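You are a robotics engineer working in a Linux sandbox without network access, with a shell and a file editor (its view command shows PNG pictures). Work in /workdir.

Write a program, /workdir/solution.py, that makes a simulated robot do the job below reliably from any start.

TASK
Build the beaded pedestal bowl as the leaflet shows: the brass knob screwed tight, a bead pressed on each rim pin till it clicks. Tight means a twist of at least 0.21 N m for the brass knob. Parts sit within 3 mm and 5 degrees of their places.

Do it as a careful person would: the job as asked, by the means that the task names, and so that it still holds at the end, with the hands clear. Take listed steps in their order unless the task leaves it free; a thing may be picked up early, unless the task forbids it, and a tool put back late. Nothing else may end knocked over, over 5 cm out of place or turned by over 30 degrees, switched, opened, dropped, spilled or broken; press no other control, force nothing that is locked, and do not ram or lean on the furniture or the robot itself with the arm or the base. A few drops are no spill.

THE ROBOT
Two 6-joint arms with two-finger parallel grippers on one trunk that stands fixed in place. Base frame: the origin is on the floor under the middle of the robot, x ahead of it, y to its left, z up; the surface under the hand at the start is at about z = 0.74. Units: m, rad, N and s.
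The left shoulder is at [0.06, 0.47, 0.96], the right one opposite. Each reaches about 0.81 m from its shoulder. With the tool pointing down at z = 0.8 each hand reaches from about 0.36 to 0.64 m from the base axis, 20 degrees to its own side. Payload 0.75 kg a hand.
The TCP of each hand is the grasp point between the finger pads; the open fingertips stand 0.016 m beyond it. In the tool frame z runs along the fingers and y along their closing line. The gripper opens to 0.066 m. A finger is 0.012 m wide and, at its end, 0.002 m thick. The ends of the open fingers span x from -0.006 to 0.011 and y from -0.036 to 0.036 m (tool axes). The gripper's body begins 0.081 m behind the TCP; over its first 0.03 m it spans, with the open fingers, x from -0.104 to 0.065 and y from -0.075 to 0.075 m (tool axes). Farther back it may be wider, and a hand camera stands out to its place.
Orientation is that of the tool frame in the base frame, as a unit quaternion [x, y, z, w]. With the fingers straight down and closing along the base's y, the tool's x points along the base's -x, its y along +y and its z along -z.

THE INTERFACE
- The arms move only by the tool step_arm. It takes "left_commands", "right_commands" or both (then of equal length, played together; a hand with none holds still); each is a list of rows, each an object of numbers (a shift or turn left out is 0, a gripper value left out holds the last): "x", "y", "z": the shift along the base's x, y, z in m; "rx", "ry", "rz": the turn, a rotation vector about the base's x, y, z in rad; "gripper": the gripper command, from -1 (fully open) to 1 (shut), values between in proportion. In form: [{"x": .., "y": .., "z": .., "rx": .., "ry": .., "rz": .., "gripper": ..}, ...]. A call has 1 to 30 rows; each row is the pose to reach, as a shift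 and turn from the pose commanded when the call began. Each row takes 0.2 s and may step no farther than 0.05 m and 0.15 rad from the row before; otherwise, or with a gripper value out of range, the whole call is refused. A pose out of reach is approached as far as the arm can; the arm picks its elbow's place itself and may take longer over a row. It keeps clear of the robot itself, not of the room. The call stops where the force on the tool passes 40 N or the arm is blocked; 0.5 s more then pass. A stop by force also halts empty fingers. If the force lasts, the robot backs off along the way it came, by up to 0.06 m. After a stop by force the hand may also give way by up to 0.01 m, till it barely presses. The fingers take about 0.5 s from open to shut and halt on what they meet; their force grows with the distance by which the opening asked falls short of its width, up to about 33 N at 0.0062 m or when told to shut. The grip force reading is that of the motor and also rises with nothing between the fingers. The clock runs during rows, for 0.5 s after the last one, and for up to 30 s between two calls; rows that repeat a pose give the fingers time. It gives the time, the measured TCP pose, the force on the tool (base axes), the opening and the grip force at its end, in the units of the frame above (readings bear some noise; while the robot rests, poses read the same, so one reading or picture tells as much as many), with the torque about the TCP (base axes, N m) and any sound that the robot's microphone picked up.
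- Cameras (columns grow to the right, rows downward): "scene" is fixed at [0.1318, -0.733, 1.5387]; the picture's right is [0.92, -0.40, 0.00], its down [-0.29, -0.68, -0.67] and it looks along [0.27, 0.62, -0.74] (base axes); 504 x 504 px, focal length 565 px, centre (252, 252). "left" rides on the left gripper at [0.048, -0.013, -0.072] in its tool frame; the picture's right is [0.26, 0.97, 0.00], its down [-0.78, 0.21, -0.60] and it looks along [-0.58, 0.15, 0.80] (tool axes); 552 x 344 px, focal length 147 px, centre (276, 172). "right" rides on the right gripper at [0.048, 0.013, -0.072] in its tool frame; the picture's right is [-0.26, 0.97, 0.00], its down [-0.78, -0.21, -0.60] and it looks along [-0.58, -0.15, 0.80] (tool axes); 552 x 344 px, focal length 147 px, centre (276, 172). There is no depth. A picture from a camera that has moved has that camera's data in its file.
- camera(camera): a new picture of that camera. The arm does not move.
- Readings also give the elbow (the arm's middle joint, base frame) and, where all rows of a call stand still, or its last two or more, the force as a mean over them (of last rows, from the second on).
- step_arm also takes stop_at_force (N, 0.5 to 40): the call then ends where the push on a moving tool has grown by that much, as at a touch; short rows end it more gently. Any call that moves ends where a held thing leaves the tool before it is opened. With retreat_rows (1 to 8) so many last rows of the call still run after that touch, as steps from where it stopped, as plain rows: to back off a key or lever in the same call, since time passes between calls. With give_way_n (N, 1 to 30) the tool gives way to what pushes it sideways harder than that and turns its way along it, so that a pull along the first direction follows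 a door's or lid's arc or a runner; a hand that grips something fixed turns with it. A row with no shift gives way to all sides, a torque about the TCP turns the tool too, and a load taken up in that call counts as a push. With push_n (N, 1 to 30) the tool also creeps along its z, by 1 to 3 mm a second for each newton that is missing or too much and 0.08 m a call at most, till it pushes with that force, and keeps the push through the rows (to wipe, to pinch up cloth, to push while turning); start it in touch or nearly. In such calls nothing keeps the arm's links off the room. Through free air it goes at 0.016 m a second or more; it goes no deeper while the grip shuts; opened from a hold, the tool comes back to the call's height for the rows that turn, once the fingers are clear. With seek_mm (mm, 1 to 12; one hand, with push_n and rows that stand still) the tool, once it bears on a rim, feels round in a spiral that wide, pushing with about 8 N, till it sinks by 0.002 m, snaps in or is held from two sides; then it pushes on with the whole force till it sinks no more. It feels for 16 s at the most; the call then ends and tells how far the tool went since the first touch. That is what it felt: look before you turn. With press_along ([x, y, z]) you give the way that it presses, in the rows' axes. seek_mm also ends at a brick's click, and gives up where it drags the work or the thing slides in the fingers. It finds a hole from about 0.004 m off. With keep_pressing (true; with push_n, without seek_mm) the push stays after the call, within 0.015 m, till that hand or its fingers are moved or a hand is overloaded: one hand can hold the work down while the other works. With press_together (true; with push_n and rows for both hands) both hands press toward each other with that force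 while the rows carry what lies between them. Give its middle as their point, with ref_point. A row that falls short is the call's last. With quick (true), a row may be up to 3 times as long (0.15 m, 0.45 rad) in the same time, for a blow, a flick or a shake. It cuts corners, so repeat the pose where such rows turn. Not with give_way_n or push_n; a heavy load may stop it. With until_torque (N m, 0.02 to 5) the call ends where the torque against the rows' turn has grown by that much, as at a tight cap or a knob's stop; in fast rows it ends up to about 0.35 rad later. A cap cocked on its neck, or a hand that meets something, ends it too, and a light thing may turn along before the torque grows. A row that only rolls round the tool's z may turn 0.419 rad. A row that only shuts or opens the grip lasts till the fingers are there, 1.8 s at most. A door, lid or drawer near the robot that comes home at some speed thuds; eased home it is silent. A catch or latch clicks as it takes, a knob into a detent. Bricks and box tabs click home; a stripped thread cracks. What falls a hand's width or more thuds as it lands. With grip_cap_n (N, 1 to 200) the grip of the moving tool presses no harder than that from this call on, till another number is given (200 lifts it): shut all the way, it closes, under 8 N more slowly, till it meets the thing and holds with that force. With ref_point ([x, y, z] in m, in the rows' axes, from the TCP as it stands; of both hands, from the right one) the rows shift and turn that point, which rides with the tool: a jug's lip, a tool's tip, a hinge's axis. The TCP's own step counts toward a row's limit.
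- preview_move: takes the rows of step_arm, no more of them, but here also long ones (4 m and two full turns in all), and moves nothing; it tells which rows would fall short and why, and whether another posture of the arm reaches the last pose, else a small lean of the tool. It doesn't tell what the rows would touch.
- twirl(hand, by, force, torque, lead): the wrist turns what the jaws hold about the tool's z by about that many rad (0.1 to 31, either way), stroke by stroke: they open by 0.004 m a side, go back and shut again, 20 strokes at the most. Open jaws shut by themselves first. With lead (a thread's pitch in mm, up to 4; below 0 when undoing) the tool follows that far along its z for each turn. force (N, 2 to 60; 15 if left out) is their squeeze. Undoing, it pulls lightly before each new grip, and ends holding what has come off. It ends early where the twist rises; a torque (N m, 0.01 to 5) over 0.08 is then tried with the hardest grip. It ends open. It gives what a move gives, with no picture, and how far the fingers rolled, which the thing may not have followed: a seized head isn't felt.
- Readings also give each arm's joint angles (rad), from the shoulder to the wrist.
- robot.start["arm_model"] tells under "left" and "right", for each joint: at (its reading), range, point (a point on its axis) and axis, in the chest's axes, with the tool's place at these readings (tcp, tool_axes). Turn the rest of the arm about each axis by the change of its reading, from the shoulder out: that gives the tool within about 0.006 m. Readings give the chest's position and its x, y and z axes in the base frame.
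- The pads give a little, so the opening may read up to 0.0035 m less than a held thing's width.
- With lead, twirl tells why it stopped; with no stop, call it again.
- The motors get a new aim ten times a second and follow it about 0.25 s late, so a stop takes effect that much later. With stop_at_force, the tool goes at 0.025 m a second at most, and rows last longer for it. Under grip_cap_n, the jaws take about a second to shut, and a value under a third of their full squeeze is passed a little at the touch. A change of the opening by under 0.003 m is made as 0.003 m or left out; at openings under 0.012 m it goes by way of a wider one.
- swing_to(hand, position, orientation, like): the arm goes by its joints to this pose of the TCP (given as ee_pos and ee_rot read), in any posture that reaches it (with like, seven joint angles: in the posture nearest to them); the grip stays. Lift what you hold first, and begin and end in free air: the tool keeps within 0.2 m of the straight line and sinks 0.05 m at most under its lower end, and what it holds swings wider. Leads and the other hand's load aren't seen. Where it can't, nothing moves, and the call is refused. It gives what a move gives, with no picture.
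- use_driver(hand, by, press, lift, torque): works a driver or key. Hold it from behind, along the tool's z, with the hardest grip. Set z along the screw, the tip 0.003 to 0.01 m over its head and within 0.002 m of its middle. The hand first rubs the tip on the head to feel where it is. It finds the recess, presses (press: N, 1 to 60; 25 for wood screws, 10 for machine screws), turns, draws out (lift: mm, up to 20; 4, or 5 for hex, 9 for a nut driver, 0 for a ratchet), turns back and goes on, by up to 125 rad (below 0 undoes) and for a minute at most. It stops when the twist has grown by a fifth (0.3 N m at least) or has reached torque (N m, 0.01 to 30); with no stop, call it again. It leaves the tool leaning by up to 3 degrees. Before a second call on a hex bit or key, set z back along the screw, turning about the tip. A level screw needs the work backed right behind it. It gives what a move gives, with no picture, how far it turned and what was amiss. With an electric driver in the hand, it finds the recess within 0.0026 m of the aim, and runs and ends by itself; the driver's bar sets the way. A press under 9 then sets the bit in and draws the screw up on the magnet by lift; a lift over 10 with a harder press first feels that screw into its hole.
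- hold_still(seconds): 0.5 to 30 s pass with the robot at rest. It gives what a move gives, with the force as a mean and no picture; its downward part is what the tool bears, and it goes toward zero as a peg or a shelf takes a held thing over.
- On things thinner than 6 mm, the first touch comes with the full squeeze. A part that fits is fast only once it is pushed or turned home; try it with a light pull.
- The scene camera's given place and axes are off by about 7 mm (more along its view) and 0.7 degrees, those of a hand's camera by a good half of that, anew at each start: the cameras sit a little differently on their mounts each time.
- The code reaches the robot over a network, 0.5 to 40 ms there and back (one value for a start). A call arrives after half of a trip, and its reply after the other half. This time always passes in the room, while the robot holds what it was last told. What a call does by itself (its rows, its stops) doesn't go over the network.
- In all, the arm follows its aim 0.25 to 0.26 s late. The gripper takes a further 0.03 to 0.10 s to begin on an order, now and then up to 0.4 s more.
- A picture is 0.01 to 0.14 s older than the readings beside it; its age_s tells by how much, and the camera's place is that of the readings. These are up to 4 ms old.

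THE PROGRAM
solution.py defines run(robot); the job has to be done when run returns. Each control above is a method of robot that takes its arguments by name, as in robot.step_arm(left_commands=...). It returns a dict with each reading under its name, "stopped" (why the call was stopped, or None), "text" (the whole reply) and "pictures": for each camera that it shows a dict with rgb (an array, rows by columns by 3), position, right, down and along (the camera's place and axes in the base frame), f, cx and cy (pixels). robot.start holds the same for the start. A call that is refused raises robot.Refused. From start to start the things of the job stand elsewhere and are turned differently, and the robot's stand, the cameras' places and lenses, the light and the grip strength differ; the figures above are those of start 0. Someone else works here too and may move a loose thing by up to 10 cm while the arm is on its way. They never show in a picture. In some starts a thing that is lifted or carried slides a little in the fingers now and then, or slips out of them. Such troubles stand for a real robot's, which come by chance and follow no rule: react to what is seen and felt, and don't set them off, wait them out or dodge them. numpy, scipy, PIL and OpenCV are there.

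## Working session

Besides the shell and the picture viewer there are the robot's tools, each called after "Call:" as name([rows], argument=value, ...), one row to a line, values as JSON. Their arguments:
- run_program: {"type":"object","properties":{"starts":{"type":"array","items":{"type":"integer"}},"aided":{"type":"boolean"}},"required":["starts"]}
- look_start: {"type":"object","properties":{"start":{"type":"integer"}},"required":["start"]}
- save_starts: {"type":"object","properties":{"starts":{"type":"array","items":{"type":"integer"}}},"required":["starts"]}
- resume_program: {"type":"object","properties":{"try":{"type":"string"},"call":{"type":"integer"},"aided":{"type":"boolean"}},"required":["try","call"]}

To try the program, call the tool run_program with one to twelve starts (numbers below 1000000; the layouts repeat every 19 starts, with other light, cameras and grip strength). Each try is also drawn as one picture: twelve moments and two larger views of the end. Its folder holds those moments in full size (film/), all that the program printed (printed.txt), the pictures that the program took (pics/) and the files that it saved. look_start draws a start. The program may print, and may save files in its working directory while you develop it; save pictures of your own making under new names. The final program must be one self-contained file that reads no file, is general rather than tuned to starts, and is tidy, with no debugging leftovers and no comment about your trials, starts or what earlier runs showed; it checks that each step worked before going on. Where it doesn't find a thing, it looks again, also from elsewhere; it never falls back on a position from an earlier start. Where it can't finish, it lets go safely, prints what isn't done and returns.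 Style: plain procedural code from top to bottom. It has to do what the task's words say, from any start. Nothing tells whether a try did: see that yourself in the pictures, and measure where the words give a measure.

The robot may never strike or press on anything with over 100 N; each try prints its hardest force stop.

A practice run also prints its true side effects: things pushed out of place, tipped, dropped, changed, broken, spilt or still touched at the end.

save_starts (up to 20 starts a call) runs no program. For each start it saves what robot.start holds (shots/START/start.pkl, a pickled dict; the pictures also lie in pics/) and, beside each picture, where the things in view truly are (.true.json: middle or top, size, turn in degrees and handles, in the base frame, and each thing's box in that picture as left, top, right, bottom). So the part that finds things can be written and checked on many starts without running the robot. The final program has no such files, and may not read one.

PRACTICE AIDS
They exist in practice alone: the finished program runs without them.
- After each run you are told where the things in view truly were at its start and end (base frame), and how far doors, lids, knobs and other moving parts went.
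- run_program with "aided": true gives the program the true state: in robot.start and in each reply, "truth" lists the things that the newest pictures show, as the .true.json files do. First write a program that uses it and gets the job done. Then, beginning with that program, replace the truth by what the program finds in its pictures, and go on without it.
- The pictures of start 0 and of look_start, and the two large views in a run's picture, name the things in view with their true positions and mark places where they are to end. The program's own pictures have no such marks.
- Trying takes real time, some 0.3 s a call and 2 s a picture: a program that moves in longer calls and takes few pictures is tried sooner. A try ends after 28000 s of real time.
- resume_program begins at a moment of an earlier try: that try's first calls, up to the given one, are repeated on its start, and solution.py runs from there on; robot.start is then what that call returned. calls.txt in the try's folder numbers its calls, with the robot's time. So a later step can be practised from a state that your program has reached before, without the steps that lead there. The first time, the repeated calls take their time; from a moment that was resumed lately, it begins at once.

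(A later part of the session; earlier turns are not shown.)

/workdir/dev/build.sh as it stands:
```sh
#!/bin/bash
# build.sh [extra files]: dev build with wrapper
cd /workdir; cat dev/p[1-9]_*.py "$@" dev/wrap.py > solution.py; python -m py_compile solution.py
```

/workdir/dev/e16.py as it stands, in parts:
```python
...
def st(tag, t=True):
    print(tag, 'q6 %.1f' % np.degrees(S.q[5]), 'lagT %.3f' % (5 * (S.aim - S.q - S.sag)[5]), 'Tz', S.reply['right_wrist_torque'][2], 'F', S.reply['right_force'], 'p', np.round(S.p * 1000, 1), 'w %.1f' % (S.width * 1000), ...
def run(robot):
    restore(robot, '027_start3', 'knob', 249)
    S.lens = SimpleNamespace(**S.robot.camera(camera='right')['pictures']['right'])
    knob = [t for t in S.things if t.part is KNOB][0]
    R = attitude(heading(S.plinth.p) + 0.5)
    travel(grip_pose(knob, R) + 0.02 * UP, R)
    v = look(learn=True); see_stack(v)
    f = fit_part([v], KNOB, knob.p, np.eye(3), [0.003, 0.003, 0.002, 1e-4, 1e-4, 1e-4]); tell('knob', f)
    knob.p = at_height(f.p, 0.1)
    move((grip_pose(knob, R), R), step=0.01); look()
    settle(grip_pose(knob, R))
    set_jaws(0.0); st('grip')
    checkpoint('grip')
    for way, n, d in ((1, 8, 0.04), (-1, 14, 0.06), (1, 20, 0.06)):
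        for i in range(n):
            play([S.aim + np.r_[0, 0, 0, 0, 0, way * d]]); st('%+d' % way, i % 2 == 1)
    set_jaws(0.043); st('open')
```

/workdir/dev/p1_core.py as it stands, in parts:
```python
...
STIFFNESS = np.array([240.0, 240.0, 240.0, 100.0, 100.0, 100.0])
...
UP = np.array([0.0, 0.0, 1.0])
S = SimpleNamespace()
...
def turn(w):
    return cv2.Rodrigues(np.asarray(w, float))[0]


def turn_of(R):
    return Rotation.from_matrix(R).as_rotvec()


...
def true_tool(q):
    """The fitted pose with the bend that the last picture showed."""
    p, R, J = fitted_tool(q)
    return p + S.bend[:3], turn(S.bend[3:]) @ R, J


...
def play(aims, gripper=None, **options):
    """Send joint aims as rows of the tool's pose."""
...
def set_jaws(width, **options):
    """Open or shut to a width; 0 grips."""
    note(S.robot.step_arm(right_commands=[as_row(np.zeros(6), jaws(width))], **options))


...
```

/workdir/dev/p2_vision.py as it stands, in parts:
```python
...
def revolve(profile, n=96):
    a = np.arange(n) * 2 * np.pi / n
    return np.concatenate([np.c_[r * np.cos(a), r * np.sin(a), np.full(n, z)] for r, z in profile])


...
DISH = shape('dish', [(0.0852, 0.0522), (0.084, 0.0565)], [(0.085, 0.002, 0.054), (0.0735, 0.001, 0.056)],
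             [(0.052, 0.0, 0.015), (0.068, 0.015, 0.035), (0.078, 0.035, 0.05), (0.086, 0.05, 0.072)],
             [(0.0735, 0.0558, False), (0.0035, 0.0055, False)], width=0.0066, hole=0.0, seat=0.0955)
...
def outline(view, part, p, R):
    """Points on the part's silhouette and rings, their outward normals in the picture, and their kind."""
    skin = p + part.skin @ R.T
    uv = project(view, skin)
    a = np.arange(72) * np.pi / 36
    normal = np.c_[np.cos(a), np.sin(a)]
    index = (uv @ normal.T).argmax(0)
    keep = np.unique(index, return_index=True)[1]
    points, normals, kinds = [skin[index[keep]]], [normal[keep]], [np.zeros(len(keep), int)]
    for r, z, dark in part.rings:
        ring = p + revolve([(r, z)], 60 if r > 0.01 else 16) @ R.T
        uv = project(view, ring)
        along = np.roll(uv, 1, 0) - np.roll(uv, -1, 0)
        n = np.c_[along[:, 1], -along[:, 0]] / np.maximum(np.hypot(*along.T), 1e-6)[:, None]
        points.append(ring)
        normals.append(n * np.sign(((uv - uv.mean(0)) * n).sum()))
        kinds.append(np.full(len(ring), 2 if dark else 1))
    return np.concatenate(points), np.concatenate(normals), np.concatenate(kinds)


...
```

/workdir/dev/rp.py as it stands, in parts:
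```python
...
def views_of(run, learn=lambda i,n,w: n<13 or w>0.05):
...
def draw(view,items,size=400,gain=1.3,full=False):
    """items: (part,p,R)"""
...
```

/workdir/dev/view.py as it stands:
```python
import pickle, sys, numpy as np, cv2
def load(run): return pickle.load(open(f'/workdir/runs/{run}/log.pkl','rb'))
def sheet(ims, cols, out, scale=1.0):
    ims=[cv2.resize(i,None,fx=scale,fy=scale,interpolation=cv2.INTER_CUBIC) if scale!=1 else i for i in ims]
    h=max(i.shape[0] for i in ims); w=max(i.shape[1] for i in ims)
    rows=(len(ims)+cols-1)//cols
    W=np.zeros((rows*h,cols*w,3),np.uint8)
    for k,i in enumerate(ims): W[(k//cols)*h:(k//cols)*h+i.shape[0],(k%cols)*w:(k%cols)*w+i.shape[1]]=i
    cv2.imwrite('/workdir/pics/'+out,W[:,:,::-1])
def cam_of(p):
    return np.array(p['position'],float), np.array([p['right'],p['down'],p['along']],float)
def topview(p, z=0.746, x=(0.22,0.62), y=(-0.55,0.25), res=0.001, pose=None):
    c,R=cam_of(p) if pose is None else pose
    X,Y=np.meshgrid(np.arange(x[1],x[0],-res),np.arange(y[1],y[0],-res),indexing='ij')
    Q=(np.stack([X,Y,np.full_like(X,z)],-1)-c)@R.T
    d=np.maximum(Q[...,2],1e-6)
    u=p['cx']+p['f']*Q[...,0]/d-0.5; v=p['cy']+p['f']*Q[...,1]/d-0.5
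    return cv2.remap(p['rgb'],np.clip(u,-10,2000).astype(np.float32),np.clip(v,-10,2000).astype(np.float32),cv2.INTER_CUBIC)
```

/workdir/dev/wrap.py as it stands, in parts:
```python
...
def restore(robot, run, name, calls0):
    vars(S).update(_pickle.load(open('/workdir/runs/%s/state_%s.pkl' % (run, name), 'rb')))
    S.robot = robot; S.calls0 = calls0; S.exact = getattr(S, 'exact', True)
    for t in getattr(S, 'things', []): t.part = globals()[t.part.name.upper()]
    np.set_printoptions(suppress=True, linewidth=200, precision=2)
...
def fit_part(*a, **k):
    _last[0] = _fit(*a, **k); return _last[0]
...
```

```bash
cd /workdir && head -28 runs/028_start3/printed.txt | cut -c1-200
```

```text
see_stack True yaw -0.6 p [51.5  1.9 95.9] tilt [-0.   0.1] sw 0.18 out 0.61 ring 0.76 pins 0.78 n 40 #5
knob p [51.7  2.8 99. ] rot [0. 0. 0.] swell -0.35 out 0.65 ring nan pins nan n 47 doubt [0.5 0.6 1.6 0.1 0.1 0.1]
settle miss [ 0.2 -0.2  0. ] step [0.1 1.4 0.2] tcp [ 52.7   4.5 121. ] w 42.6 F [3.5, 3.2, -4.2]  #9
grip q6 -27.7 lagT 0.004 Tz -0.02 F [0.5, -0.4, -1.4] p [ 52.2   4.8 121.2] w 26.7 plinth -88.0 dish -89.0 knob -66.0
CHECKPOINT grip call 261
+1 q6 -26.1 lagT 0.068 Tz 0.14 F [5.6, 3.6, -0.6] p [ 52.2   4.6 121. ] w 26.7 
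+1 q6 -23.6 lagT 0.048 Tz 0.12 F [4.1, 2.8, 0.1] p [ 52.2   4.7 121.1] w 26.7 plinth -92.0 dish -93.0 knob -69.0
+1 q6 -22.5 lagT 0.152 Tz 0.23 F [5.4, 3.4, 0.4] p [ 52.6   5.  121. ] w 26.7 
+1 q6 -19.9 lagT 0.124 Tz 0.15 F [5.1, 3.3, -0.2] p [ 52.7   4.4 121.1] w 26.7 plinth -94.0 dish -94.0 knob -71.0
+1 q6 -17.0 lagT 0.073 Tz 0.03 F [0.5, 0.9, -2.0] p [ 52.6   3.9 121.1] w 26.7 
+1 q6 -15.0 lagT 0.098 Tz 0.18 F [4.9, 2.3, 0.3] p [ 52.5   4.1 121.1] w 26.7 plinth -98.0 dish -99.0 knob -75.0
+1 q6 -13.1 lagT 0.133 Tz 0.1 F [1.0, 0.0, -0.8] p [ 52.6   3.9 121.4] w 26.7 
+1 q6 -10.1 lagT 0.069 Tz 0.06 F [0.4, -0.5, -2.8] p [ 52.8   3.3 121.4] w 26.7 plinth -101.0 dish -102.0 knob -79.0
-1 q6 -10.5 lagT -0.196 Tz -0.31 F [6.4, 5.7, 0.3] p [ 53.    3.2 121.4] w 26.7 
-1 q6 -15.8 lagT -0.031 Tz -0.13 F [1.3, -0.1, -1.5] p [ 52.9   3.4 121.2] w 26.7 plinth -97.0 dish -98.0 knob -75.0
-1 q6 -18.1 lagT -0.131 Tz -0.29 F [6.0, 5.4, -0.4] p [ 52.8   3.4 121.2] w 26.7 
-1 q6 -22.7 lagT -0.031 Tz -0.1 F [-1.3, -1.7, -1.9] p [ 52.5   2.6 121. ] w 26.7 plinth -92.0 dish -93.0 knob -69.0
-1 q6 -25.9 lagT -0.052 Tz -0.12 F [1.9, 0.0, -0.6] p [ 52.6   2.6 121. ] w 26.7 
-1 q6 -29.5 lagT -0.036 Tz -0.06 F [-0.5, -0.6, -1.2] p [ 52.7   2.4 121. ] w 26.7 plinth -86.0 dish -87.0 knob -63.0
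-1 q6 -33.1 lagT -0.021 Tz -0.09 F [-0.2, -0.3, -0.8] p [ 52.8   2.3 121. ] w 26.7 
-1 q6 -36.5 lagT -0.025 Tz -0.08 F [0.8, -0.9, -1.8] p [ 52.8   2.4 121. ] w 26.7 plinth -80.0 dish -80.0 knob -57.0
-1 q6 -40.0 lagT -0.021 Tz -0.1 F [-0.2, -0.1, -0.7] p [ 52.7   2.4 121. ] w 26.7 
-1 q6 -43.5 lagT -0.016 Tz -0.11 F [0.0, -0.7, -2.3] p [ 52.6   2.4 120.9] w 26.7 plinth -73.0 dish -74.0 knob -50.0
-1 q6 -47.1 lagT -0.002 Tz -0.08 F [0.2, -0.3, -3.5] p [ 52.6   2.3 121. ] w 26.7 
-1 q6 -50.0 lagT -0.047 Tz -0.1 F [2.4, 2.5, -0.8] p [ 52.7   2.3 121. ] w 26.7 plinth -67.0 dish -68.0 knob -45.0
-1 q6 -52.6 lagT -0.121 Tz -0.26 F [-1.0, 0.2, -0.3] p [ 52.9   2.5 121. ] w 26.7 
-1 q6 -57.0 lagT -0.035 Tz -0.08 F [-0.2, -0.4, -2.7] p [ 52.7   2.6 121. ] w 26.7 plinth -62.0 dish -63.0 knob -39.0
+1 q6 -54.5 lagT 0.043 Tz -0.03 F [1.7, 0.8, -1.1] p [ 51.7   3.8 121.1] w 26.7 
```

```bash
cd /workdir && python - <<'EOF'
s=open('dev/e16.py').read()
i=s.index('def run(robot):')
s=s[:i]+'''def bear(force):
    for _ in range(3):
        miss = force - S.reply['right_force'][2]
        if abs(miss) < 1.5: return
        play([S.aim + true_tool(S.q)[2][:3].T @ (-miss * UP) / STIFFNESS] * 2)
def run(robot):
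    restore(robot, '028_start3', 'grip', 261)
    bear(7); st('bear')
    for way, n, d in ((1, 6, 0.04), (-1, 10, 0.06), (1, 14, 0.06)):
        for i in range(n):
            play([S.aim + np.r_[0, 0, 0, 0, 0, way * d]]); st('%+d' % way)
    set_jaws(0.043); st('open')
'''
open('dev/e16.py','w').write(s)
EOF
dev/build.sh dev/e16.py; tail -3 runs/028_start3/calls.txt | cut -c1-150
```

```text
346 471.6 s step_arm
347 471.6 s camera
348 471.7 s camera
```

Call:
resume_program(try="028_start3", call=261, aided=true)

```text
start 3: the program ran to its end; ended at 465 s after 98 calls; force stops 0; side effects: pb dish is still touched; picture: runs/029_start3/film.png
truly, at the start (base frame, m): marble plinth middle [0.449, -0.132, 0.801], turned -88.0 degrees; flared foot middle [0.31, -0.011, 0.772], turned -88.0 degrees; wooden collar middle [0.298, -0.106, 0.759], turned -88.0 degrees; fluted dish middle [0.441, 0.123, 0.781], turned -88.0 degrees; brass knob middle [0.3, -0.186, 0.756], turned -88.0 degrees; rim bead middle [0.313, -0.276, 0.766], turned -88.0 degrees; rim bead middle [0.314, -0.328, 0.766], turned -88.0 degrees; rim bead middle [0.316, -0.38, 0.766], turned -88.0 degrees; rim bead middle [0.317, -0.432, 0.766], turned -88.0 degrees; rim bead middle [0.383, -0.274, 0.766], turned -88.0 degrees; rim bead middle [0.384, -0.326, 0.766], turned -88.0 degrees; rim bead middle [0.386, -0.378, 0.766], turned -88.0 degrees; rim bead middle [0.387, -0.43, 0.766], turned -88.0 degrees; rim bead middle [0.453, -0.272, 0.766], turned -88.0 degrees; rim bead middle [0.454, -0.324, 0.766], turned -88.0 degrees; rim bead middle [0.456, -0.376, 0.766], turned -88.0 degrees
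truly, at the end (base frame, m): marble plinth middle [0.449, -0.131, 0.801], turned -89.0 degrees; flared foot middle [0.45, -0.131, 0.79], turned -88.0 degrees; wooden collar middle [0.45, -0.131, 0.829], turned -89.0 degrees; fluted dish middle [0.45, -0.131, 0.877], turned -90.0 degrees; brass knob middle [0.449, -0.131, 0.856], turned -67.0 degrees; rim bead middle [0.383, -0.274, 0.766], turned -88.0 degrees; rim bead middle [0.385, -0.326, 0.766], turned -88.0 degrees; rim bead middle [0.386, -0.378, 0.766], turned -88.0 degrees; bowl project board middle [0.399, -0.133, 0.751], turned -88.0 degrees; pedestal bowl leaflet middle [0.764, 0.139, 0.873], turned -100.0 degrees
 -0.186 Tz -0.28 F [2.3, 1.8, 6.9] p [ 51.5   2.7 119.5] w 26.7 plinth -88.0 dish -89.0 knob -65.0
-1 q6 -29.7 lagT -0.123 Tz -0.2 F [1.8, 1.9, 7.8] p [ 51.3   2.5 118.9] w 26.7 plinth -88.0 dish -89.0 knob -65.0
-1 q6 -33.3 lagT -0.107 Tz -0.19 F [1.5, 0.4, 5.7] p [ 51.2   2.5 118.6] w 26.7 plinth -88.0 dish -89.0 knob -65.0
-1 q6 -37.1 lagT -0.072 Tz -0.07 F [3.3, 2.8, 9.4] p [ 51.3   2.3 118.1] w 26.7 plinth -88.0 dish -89.0 knob -65.0
-1 q6 -39.7 lagT -0.146 Tz -0.27 F [-1.5, -1.8, 5.9] p [ 51.2   1.9 118.1] w 26.7 plinth -88.0 dish -89.0 knob -65.0
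-1 q6 -42.4 lagT -0.212 Tz -0.37 F [-2.4, -0.6, 7.5] p [ 51.1   1.9 118.1] w 26.7 plinth -88.0 dish -89.0 knob -64.0
-1 q6 -46.6 lagT -0.147 Tz -0.23 F [-2.1, -1.5, 6.9] p [ 51.1   1.9 118.2] w 26.7 plinth -88.0 dish -89.0 knob -60.0
+1 q6 -46.0 lagT 0.103 Tz 0.19 F [2.3, 0.0, 7.8] p [ 51.1   1.9 118.1] w 26.7 plinth -88.0 dish -89.0 knob -60.0
+1 q6 -43.6 lagT 0.194 Tz 0.3 F [0.6, -1.2, 5.3] p [ 51.    1.9 118. ] w 26.7 plinth -88.0 dish -89.0 knob -60.0
+1 q6 -40.3 lagT 0.203 Tz 0.35 F [1.6, 1.1, 6.6] p [ 51.    1.9 117.9] w 26.7 plinth -88.0 dish -89.0 knob -62.0
+1 q6 -37.3 lagT 0.242 Tz 0.42 F [2.2, 1.1, 6.9] p [ 50.9   2.1 117.9] w 26.7 plinth -88.0 dish -89.0 knob -63.0
+1 q6 -33.5 lagT 0.213 Tz 0.37 F [1.1, 0.7, 6.3] p [ 51.1   2.  117.8] w 26.7 plinth -88.0 dish -89.0 knob -65.0
+1 q6 -30.0 lagT 0.207 Tz 0.3 F [3.6, 1.6, 5.8] p [ 50.9   1.9 117.6] w 26.7 plinth -88.0 dish -89.0 knob -65.0
+1 q6 -26.1 lagT 0.167 Tz 0.23 F [4.6, 1.3, 5.9] p [ 50.9   1.8 117.5] w 26.7 plinth -88.0 dish -89.0 knob -65.0
+1 q6 -22.0 lagT 0.108 Tz 0.18 F [0.2, -0.9, 4.7] p [ 50.8   1.7 117.3] w 26.7 plinth -88.0 dish -89.0 knob -65.0
+1 q6 -19.2 lagT 0.163 Tz 0.23 F [-2.3, -2.7, 4.0] p [ 50.8   1.7 117.1] w 26.7 plinth -88.0 dish -89.0 knob -65.0
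+1 q6 -16.3 lagT 0.209 Tz 0.28 F [-1.8, -2.1, 3.8] p [ 50.7   1.6 117. ] w 26.7 plinth -88.0 dish -89.0 knob -65.0
+1 q6 -13.3 lagT 0.249 Tz 0.44 F [-3.0, -2.6, 4.1] p [ 50.6   1.1 117. ] w 27.1 plinth -88.0 dish -89.0 knob -65.0
+1 q6 -9.9 lagT 0.254 Tz 0.42 F [-3.8, -3.2, 6.3] p [ 50.4   0.9 117. ] w 26.7 plinth -88.0 dish -89.0 knob -67.0
+1 q6 -5.9 lagT 0.202 Tz 0.33 F [-7.0, -6.5, 5.9] p [ 49.6   0.5 116.9] w 27.1 plinth -88.0 dish -89.0 knob -67.0
+1 q6 -1.5 lagT 0.119 Tz 0.2 F [-3.6, -3.7, 7.8] p [ 48.9   0.5 116.8] w 26.7 plinth -89.0 dish -90.0 knob -67.0
open q6 -0.1 lagT -0.003 Tz 0.0 F [-1.3, -2.4, 5.6] p [ 48.2   2.1 116. ] w 42.6 plinth -89.0 dish -90.0 knob -67.0
```

```bash
cd /workdir && cat runs/029_start3/printed.txt | cut -c1-200
```

```text
bear q6 -27.7 lagT 0.004 Tz 0.06 F [2.4, 1.5, 8.6] p [ 52.3   4.4 120.9] w 26.7 plinth -88.0 dish -89.0 knob -66.0
+1 q6 -27.2 lagT 0.162 Tz 0.23 F [5.0, 3.4, 12.0] p [ 52.5   4.5 120.8] w 26.7 plinth -88.0 dish -89.0 knob -66.0
+1 q6 -24.6 lagT 0.134 Tz 0.14 F [1.5, 0.5, 6.4] p [ 52.3   4.4 120.7] w 26.7 plinth -88.0 dish -89.0 knob -66.0
+1 q6 -21.7 lagT 0.084 Tz 0.09 F [-1.2, -0.1, 4.6] p [ 52.2   4.1 120.3] w 26.7 plinth -88.0 dish -89.0 knob -66.0
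+1 q6 -19.8 lagT 0.118 Tz 0.19 F [6.3, 4.2, 11.8] p [ 52.    3.6 120.2] w 26.7 plinth -88.0 dish -89.0 knob -66.0
+1 q6 -18.0 lagT 0.159 Tz 0.2 F [-0.7, -0.9, 6.4] p [ 51.8   3.4 120.1] w 26.7 plinth -88.0 dish -89.0 knob -66.0
+1 q6 -15.9 lagT 0.178 Tz 0.35 F [2.6, 1.0, 9.2] p [ 51.7   3.3 120. ] w 26.7 plinth -88.0 dish -89.0 knob -66.0
-1 q6 -16.0 lagT -0.116 Tz -0.1 F [3.2, 1.7, 8.7] p [ 51.8   3.1 120. ] w 26.7 plinth -88.0 dish -89.0 knob -66.0
-1 q6 -19.1 lagT -0.147 Tz -0.22 F [1.7, 0.8, 8.1] p [ 51.6   3.2 119.8] w 26.7 plinth -88.0 dish -89.0 knob -66.0
-1 q6 -21.7 lagT -0.217 Tz -0.39 F [1.1, 0.8, 7.7] p [ 51.7   3.  119.5] w 26.7 plinth -88.0 dish -89.0 knob -66.0
-1 q6 -25.5 lagT -0.186 Tz -0.28 F [2.3, 1.8, 6.9] p [ 51.5   2.7 119.5] w 26.7 plinth -88.0 dish -89.0 knob -65.0
-1 q6 -29.7 lagT -0.123 Tz -0.2 F [1.8, 1.9, 7.8] p [ 51.3   2.5 118.9] w 26.7 plinth -88.0 dish -89.0 knob -65.0
-1 q6 -33.3 lagT -0.107 Tz -0.19 F [1.5, 0.4, 5.7] p [ 51.2   2.5 118.6] w 26.7 plinth -88.0 dish -89.0 knob -65.0
-1 q6 -37.1 lagT -0.072 Tz -0.07 F [3.3, 2.8, 9.4] p [ 51.3   2.3 118.1] w 26.7 plinth -88.0 dish -89.0 knob -65.0
-1 q6 -39.7 lagT -0.146 Tz -0.27 F [-1.5, -1.8, 5.9] p [ 51.2   1.9 118.1] w 26.7 plinth -88.0 dish -89.0 knob -65.0
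-1 q6 -42.4 lagT -0.212 Tz -0.37 F [-2.4, -0.6, 7.5] p [ 51.1   1.9 118.1] w 26.7 plinth -88.0 dish -89.0 knob -64.0
-1 q6 -46.6 lagT -0.147 Tz -0.23 F [-2.1, -1.5, 6.9] p [ 51.1   1.9 118.2] w 26.7 plinth -88.0 dish -89.0 knob -60.0
+1 q6 -46.0 lagT 0.103 Tz 0.19 F [2.3, 0.0, 7.8] p [ 51.1   1.9 118.1] w 26.7 plinth -88.0 dish -89.0 knob -60.0
+1 q6 -43.6 lagT 0.194 Tz 0.3 F [0.6, -1.2, 5.3] p [ 51.    1.9 118. ] w 26.7 plinth -88.0 dish -89.0 knob -60.0
+1 q6 -40.3 lagT 0.203 Tz 0.35 F [1.6, 1.1, 6.6] p [ 51.    1.9 117.9] w 26.7 plinth -88.0 dish -89.0 knob -62.0
+1 q6 -37.3 lagT 0.242 Tz 0.42 F [2.2, 1.1, 6.9] p [ 50.9   2.1 117.9] w 26.7 plinth -88.0 dish -89.0 knob -63.0
+1 q6 -33.5 lagT 0.213 Tz 0.37 F [1.1, 0.7, 6.3] p [ 51.1   2.  117.8] w 26.7 plinth -88.0 dish -89.0 knob -65.0
+1 q6 -30.0 lagT 0.207 Tz 0.3 F [3.6, 1.6, 5.8] p [ 50.9   1.9 117.6] w 26.7 plinth -88.0 dish -89.0 knob -65.0
+1 q6 -26.1 lagT 0.167 Tz 0.23 F [4.6, 1.3, 5.9] p [ 50.9   1.8 117.5] w 26.7 plinth -88.0 dish -89.0 knob -65.0
+1 q6 -22.0 lagT 0.108 Tz 0.18 F [0.2, -0.9, 4.7] p [ 50.8   1.7 117.3] w 26.7 plinth -88.0 dish -89.0 knob -65.0
+1 q6 -19.2 lagT 0.163 Tz 0.23 F [-2.3, -2.7, 4.0] p [ 50.8   1.7 117.1] w 26.7 plinth -88.0 dish -89.0 knob -65.0
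+1 q6 -16.3 lagT 0.209 Tz 0.28 F [-1.8, -2.1, 3.8] p [ 50.7   1.6 117. ] w 26.7 plinth -88.0 dish -89.0 knob -65.0
+1 q6 -13.3 lagT 0.249 Tz 0.44 F [-3.0, -2.6, 4.1] p [ 50.6   1.1 117. ] w 27.1 plinth -88.0 dish -89.0 knob -65.0
+1 q6 -9.9 lagT 0.254 Tz 0.42 F [-3.8, -3.2, 6.3] p [ 50.4   0.9 117. ] w 26.7 plinth -88.0 dish -89.0 knob -67.0
+1 q6 -5.9 lagT 0.202 Tz 0.33 F [-7.0, -6.5, 5.9] p [ 49.6   0.5 116.9] w 27.1 plinth -88.0 dish -89.0 knob -67.0
+1 q6 -1.5 lagT 0.119 Tz 0.2 F [-3.6, -3.7, 7.8] p [ 48.9   0.5 116.8] w 26.7 plinth -89.0 dish -90.0 knob -67.0
open q6 -0.1 lagT -0.003 Tz 0.0 F [-1.3, -2.4, 5.6] p [ 48.2   2.1 116. ] w 42.6 plinth -89.0 dish -90.0 knob -67.0
```

```bash
cd /workdir && cat > dev/a12.py <<'EOF'
from rp import *
import pickle
ims=[]
for run,idx in (('027_start6',[85,88,90,92]),('027_start3',[111,114,116,118])):
    V=views_of(run, learn=lambda i,n,w: n<13 or w>0.028 and i<80)
    print(sorted(V)[:40])
    for i in idx:
        v=V[min(V,key=lambda k:abs(k-i))]
        ims.append(cv2.resize((255*(v.rgb/255.)**(1/1.5)).astype(np.uint8),None,fx=1.1,fy=1.1))
sheet([ims[k] for k in (0,1,3,4,5,7)],3,'a.png')
EOF
cd dev && python a12.py
```

```text
[3, 5, 7, 9, 11, 13, 15, 17, 19, 21, 23, 25, 27, 29, 32, 35, 37, 39, 51, 53, 59, 62, 64, 66, 76, 78, 85, 88, 90, 92, 103, 105, 114, 117, 119, 121, 246, 248, 256, 259]
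[3, 5, 7, 9, 11, 13, 15, 17, 19, 21, 23, 25, 27, 29, 35, 38, 40, 42, 49, 51, 58, 61, 63, 65, 71, 73, 78, 80, 87, 89, 91, 101, 103, 111, 114, 116, 118, 129, 131, 136]
```

View /workdir/pics/a.png

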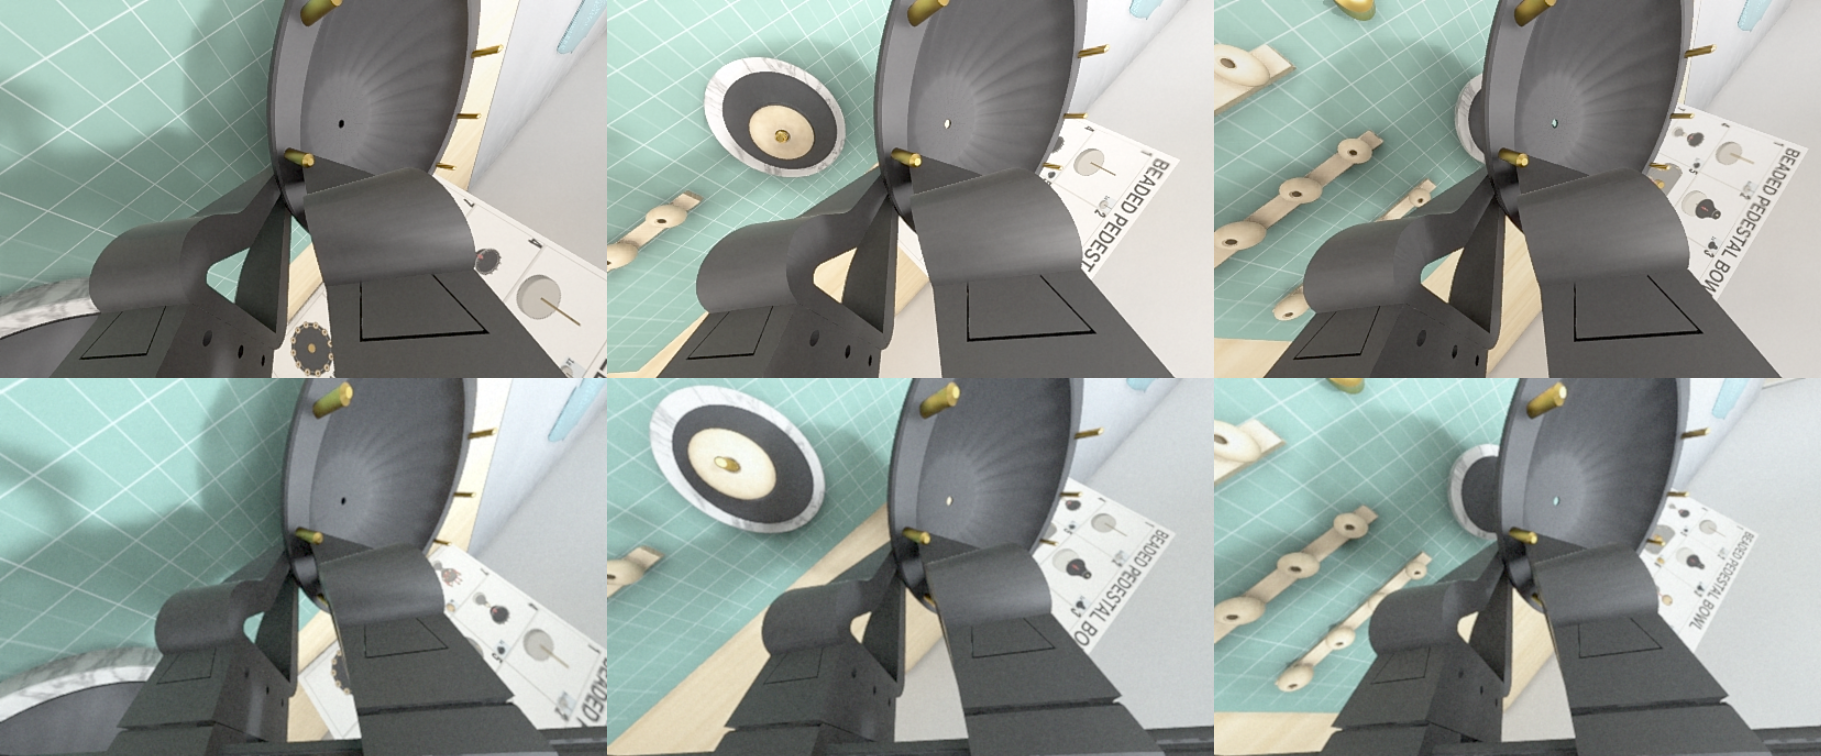

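```bash
cd /workdir && cat > dev/a12.py <<'EOF'
from rp import *
ims=[]
for run,i,a in (('027_start6',90,75),('027_start3',116,75)):
    V=views_of(run, learn=lambda i,n,w: n<13 or w>0.028 and i<80)
    v=V[i]; p,R=v.tool
    c=np.array([0.05,0.0,0.129]); c=p+R@np.array([-0.0002,0.0343,0.0779])
    best=max((fit_part([v],DISH,c,turn([tx,ty,0])@turn([0,0,yaw]),[0.003]*3+[0.05]*3) for tx in (-.05,0,.05) for ty in (-.05,0,.05) for yaw in (-.04,0,.04)),key=lambda f:f.count)
    f=best; print(R.T@(f.p-p)*1000,np.degrees(turn_of(f.R)),f.outline,f.ring,f.pins,f.count,f.doubt*1000)
    ims.append(draw(v,[(DISH,f.p,f.R)],size=800,gain=1.5))
sheet(ims,2,'a.png')
EOF
cd dev && python a12.py
```

```text
[-0.25 34.5  78.05] [ 1.1  -1.62  1.41] 0.7 0.7058823529411765 1.0 37 [  0.35   0.6    0.43   5.05   4.51   6.18 283.99]
[ 0.84 34.79 76.79] [-2.81  0.16  0.62] 0.7272727272727273 0.7142857142857143 0.8888888888888888 41 [  0.34   0.68   0.49   4.09   4.1    2.96 267.2 ]
```

View /workdir/pics/a.png

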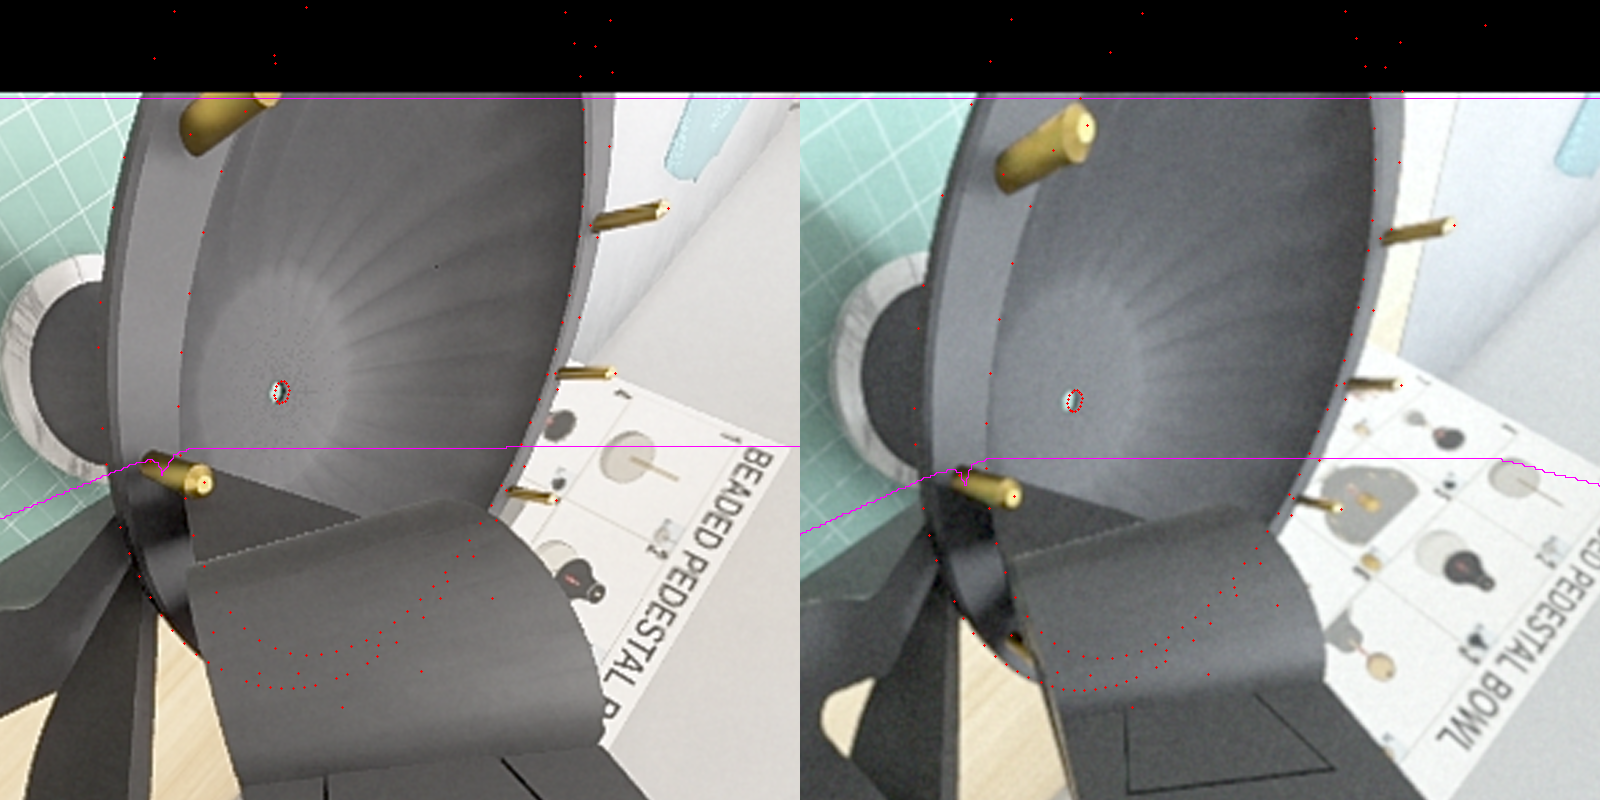

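```bash
cd /workdir && sed -i 's/    a = np.arange(72) \* np.pi \/ 36/    a = np.arange(0, 2 * np.pi, np.pi \/ (108 if part is DISH else 36))/' dev/p2_vision.py && cat > dev/a13.py <<'EOF'
from rp import *
import rp
cases=[]
for run,hand,mat,top in (('027_start6',[85,88,90],[76,78],[117,119,259,261]),('027_start3',[111,114,116],[101,103],[139,266,268,270])):
    V=views_of(run, learn=lambda i,n,w: n<13 or w>0.028 and i<110)
    for i in hand:
        p,R=V[i].tool; cases.append((V[i],p+R@np.array([0.0003,0.0345,0.0775]),[0.003]*3+[0.05]*3,(-.04,0,.04)))
    for i in mat: cases.append((V[i],np.array([0.0503,0.2553,0]),[0.002,0.002,0.0003,0.002,0.002,0.03],(0,)))
    for i in top: cases.append((V[i],np.array([0.051,0.001,0.0957]),[0.002,0.002,0.001,0.005,0.005,0.04],(0,)))
poses=[]
for v,c,sp,t in cases:
    f=max((fit_part([v],DISH,c,turn([tx,ty,yaw]),sp) for tx in t for ty in t for yaw in (-.05,0,.03)),key=lambda f:f.count); poses.append(f)
    print(f.p*1000,np.degrees(turn_of(f.R)),'%.2f %.2f %.2f %d sw %.2f'%(f.outline,f.ring,f.pins,f.count,f.swell))
def setp(x):
    x=x/1000
    DISH.skin=revolve([(x[0],x[1]),(x[2],x[3])]); DISH.rings=[(x[4],x[5],False),(x[6],x[7],False)]; rp.PIN_RING=x[8]; rp.PIN_RADIUS=x[9]
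def score(x,show=False):
    setp(x); s=0
    for (v,c,sp,t),f0 in zip(cases,poses):
        f=fit_part([v],DISH,f0.p,f0.R,sp,reaches=(3,2,2)); s+=f.count-10*f.swell**2
        if show: print(f.p*1000,np.degrees(turn_of(f.R)),'%.2f %.2f %.2f %d sw %.2f'%(f.outline,f.ring,f.pins,f.count,f.swell))
    return s
x=np.array([85.2,52.2,84,56.5,73.5,55.8,3.5,5.5,79.25,2.4]); best=score(x); print(best)
for d in (0.8,0.5,0.3):
    for rep in range(2):
        for k in range(10):
            for sg in (1,-1):
                y=x.copy(); y[k]+=sg*d*(0.4 if k in(6,8,9) else 1); s=score(y)
                if s>best+2: x,best=y,s; break
        print(d,x,best)
score(x,True)
EOF
cd dev && time python a13.py
```

```text
[ 47.64 252.11  11.64] [-2.57 -0.11  1.26] 1.00 0.76 1.00 55 sw 0.34
[111.03 106.09 135.14] [-2.45 -0.56  0.85] 0.95 0.59 1.00 48 sw 0.33
[ 52.61   5.   135.69] [ 1.19 -1.54  1.37] 0.73 0.71 0.86 47 sw 0.31
[ 50.36 255.38  -0.51] [-0.16  0.02  0.08] 0.94 0.84 1.00 102 sw -0.12
[ 50.35 255.37  -0.44] [-0.15  0.01 -0.  ] 0.90 0.71 1.00 68 sw 0.18
[51.34  0.67 96.7 ] [-0.25  0.1   1.12] 0.97 0.79 0.74 115 sw -0.08
[50.6   0.63 96.02] [ 0.09 -0.11  0.35] 0.54 0.73 0.83 47 sw 0.63
[50.6   0.4  95.37] [-0.05 -0.01 -4.58] 0.97 0.72 0.80 112 sw 0.48
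[50.04  0.82 95.17] [-0.02 -0.09 -4.88] 0.93 0.93 0.93 83 sw 0.36
[ 47.83 252.64  11.89] [-2.04  0.8   0.22] 0.96 0.77 1.00 60 sw 0.34
[150.4  106.62 133.57] [0.35 0.45 0.52] 0.60 0.81 0.78 51 sw 0.07
[ 46.46  -3.86 118.59] [-1.84  0.22  1.14] 0.76 0.67 0.89 51 sw 0.20
[ 50.22 255.4   -0.49] [-0.17  0.03  0.07] 0.83 0.96 1.00 111 sw -0.10
[ 50.33 255.29  -0.28] [-0.16  0.04  0.08] 0.91 0.80 0.93 81 sw 0.17
[51.58  0.77 96.37] [-0.25 -0.14  0.52] 0.97 0.85 0.83 126 sw 0.03
[51.64  1.04 95.37] [ 0.1  -0.1  -0.81] 0.96 0.86 0.93 98 sw 0.23
[50.5   0.64 95.15] [-0.03 -0.26 -0.76] 0.95 0.84 0.80 79 sw 0.10
[50.99  0.96 95.36] [-0.01 -0.21 -0.82] 0.93 0.70 0.78 78 sw 0.15
1390.8982595810503
0.8 [85.2  52.2  84.8  56.5  73.5  55.8   3.18  4.7  78.93  2.08] 1460.1545742266005
0.8 [85.2  52.2  84.8  56.5  73.5  55.8   3.5   3.9  78.93  2.08] 1472.3259664011223
0.5 [85.2  51.7  84.8  56.5  73.5  55.8   3.5   3.9  78.93  2.08] 1476.465110940163
0.5 [85.2  51.7  84.8  56.5  73.5  55.8   3.5   3.9  78.93  2.08] 1476.465110940163
0.3 [85.2  51.7  84.8  56.5  73.5  55.8   3.5   3.9  78.93  2.08] 1476.465110940163
0.3 [85.2  51.7  84.8  56.5  73.5  55.8   3.5   3.9  78.93  2.08] 1476.465110940163
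[ 47.68 252.43  11.53] [-2.63 -0.32  0.89] 1.00 0.97 1.00 62 sw 0.11
[110.89 106.45 134.95] [-2.47 -0.61  0.71] 0.95 0.76 1.00 54 sw 0.11
[ 52.76   4.87 135.66] [ 1.18 -1.53  1.83] 0.73 0.71 0.86 46 sw 0.13
[ 50.43 255.33  -0.68] [-0.26 -0.01 -0.01] 0.96 0.88 1.00 106 sw -0.26
[ 50.45 255.36  -0.61] [-0.18  0.04  0.12] 0.94 0.95 1.00 80 sw 0.03
[50.92  0.55 95.95] [-0.03  0.03  0.64] 0.93 0.68 1.00 112 sw -0.09
[50.71  0.54 95.9 ] [-0.05 -0.05  0.32] 0.93 0.70 1.00 58 sw 0.28
[50.42  0.13 95.18] [-0.08  0.11 -4.81] 0.93 0.81 0.86 116 sw -0.04
[50.21  0.43 95.16] [-0.17  0.06 -4.98] 0.98 1.00 0.93 86 sw 0.04
[ 48.01 253.35  11.52] [-2.02  0.58 -0.02] 0.96 0.94 1.00 65 sw 0.12
[150.65 106.87 134.22] [-0.61  0.43  0.15] 0.72 0.83 0.78 55 sw 0.02
[ 46.41  -4.47 119.46] [-2.58  0.16  0.92] 0.61 0.78 1.00 51 sw 0.06
[ 50.32 255.42  -0.69] [-0.28  0.01  0.08] 0.87 0.96 1.00 113 sw -0.19
[ 50.46 255.39  -0.44] [-0.2   0.03  0.24] 0.91 0.98 0.73 86 sw -0.01
[51.34  0.58 95.98] [-0.1  -0.13  0.28] 0.97 0.95 0.92 134 sw -0.23
[51.54  1.03 95.05] [ 0.08 -0.07 -0.85] 0.94 0.83 1.00 97 sw -0.39
[50.63  0.66 94.66] [-0.09 -0.28 -0.85] 1.00 0.84 0.80 82 sw -0.18
[51.13  0.95 95.07] [-0.05 -0.2  -0.84] 0.95 0.72 0.83 79 sw -0.26
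real	1m33.945s
user	1m27.841s
sys	0m1.243s
```

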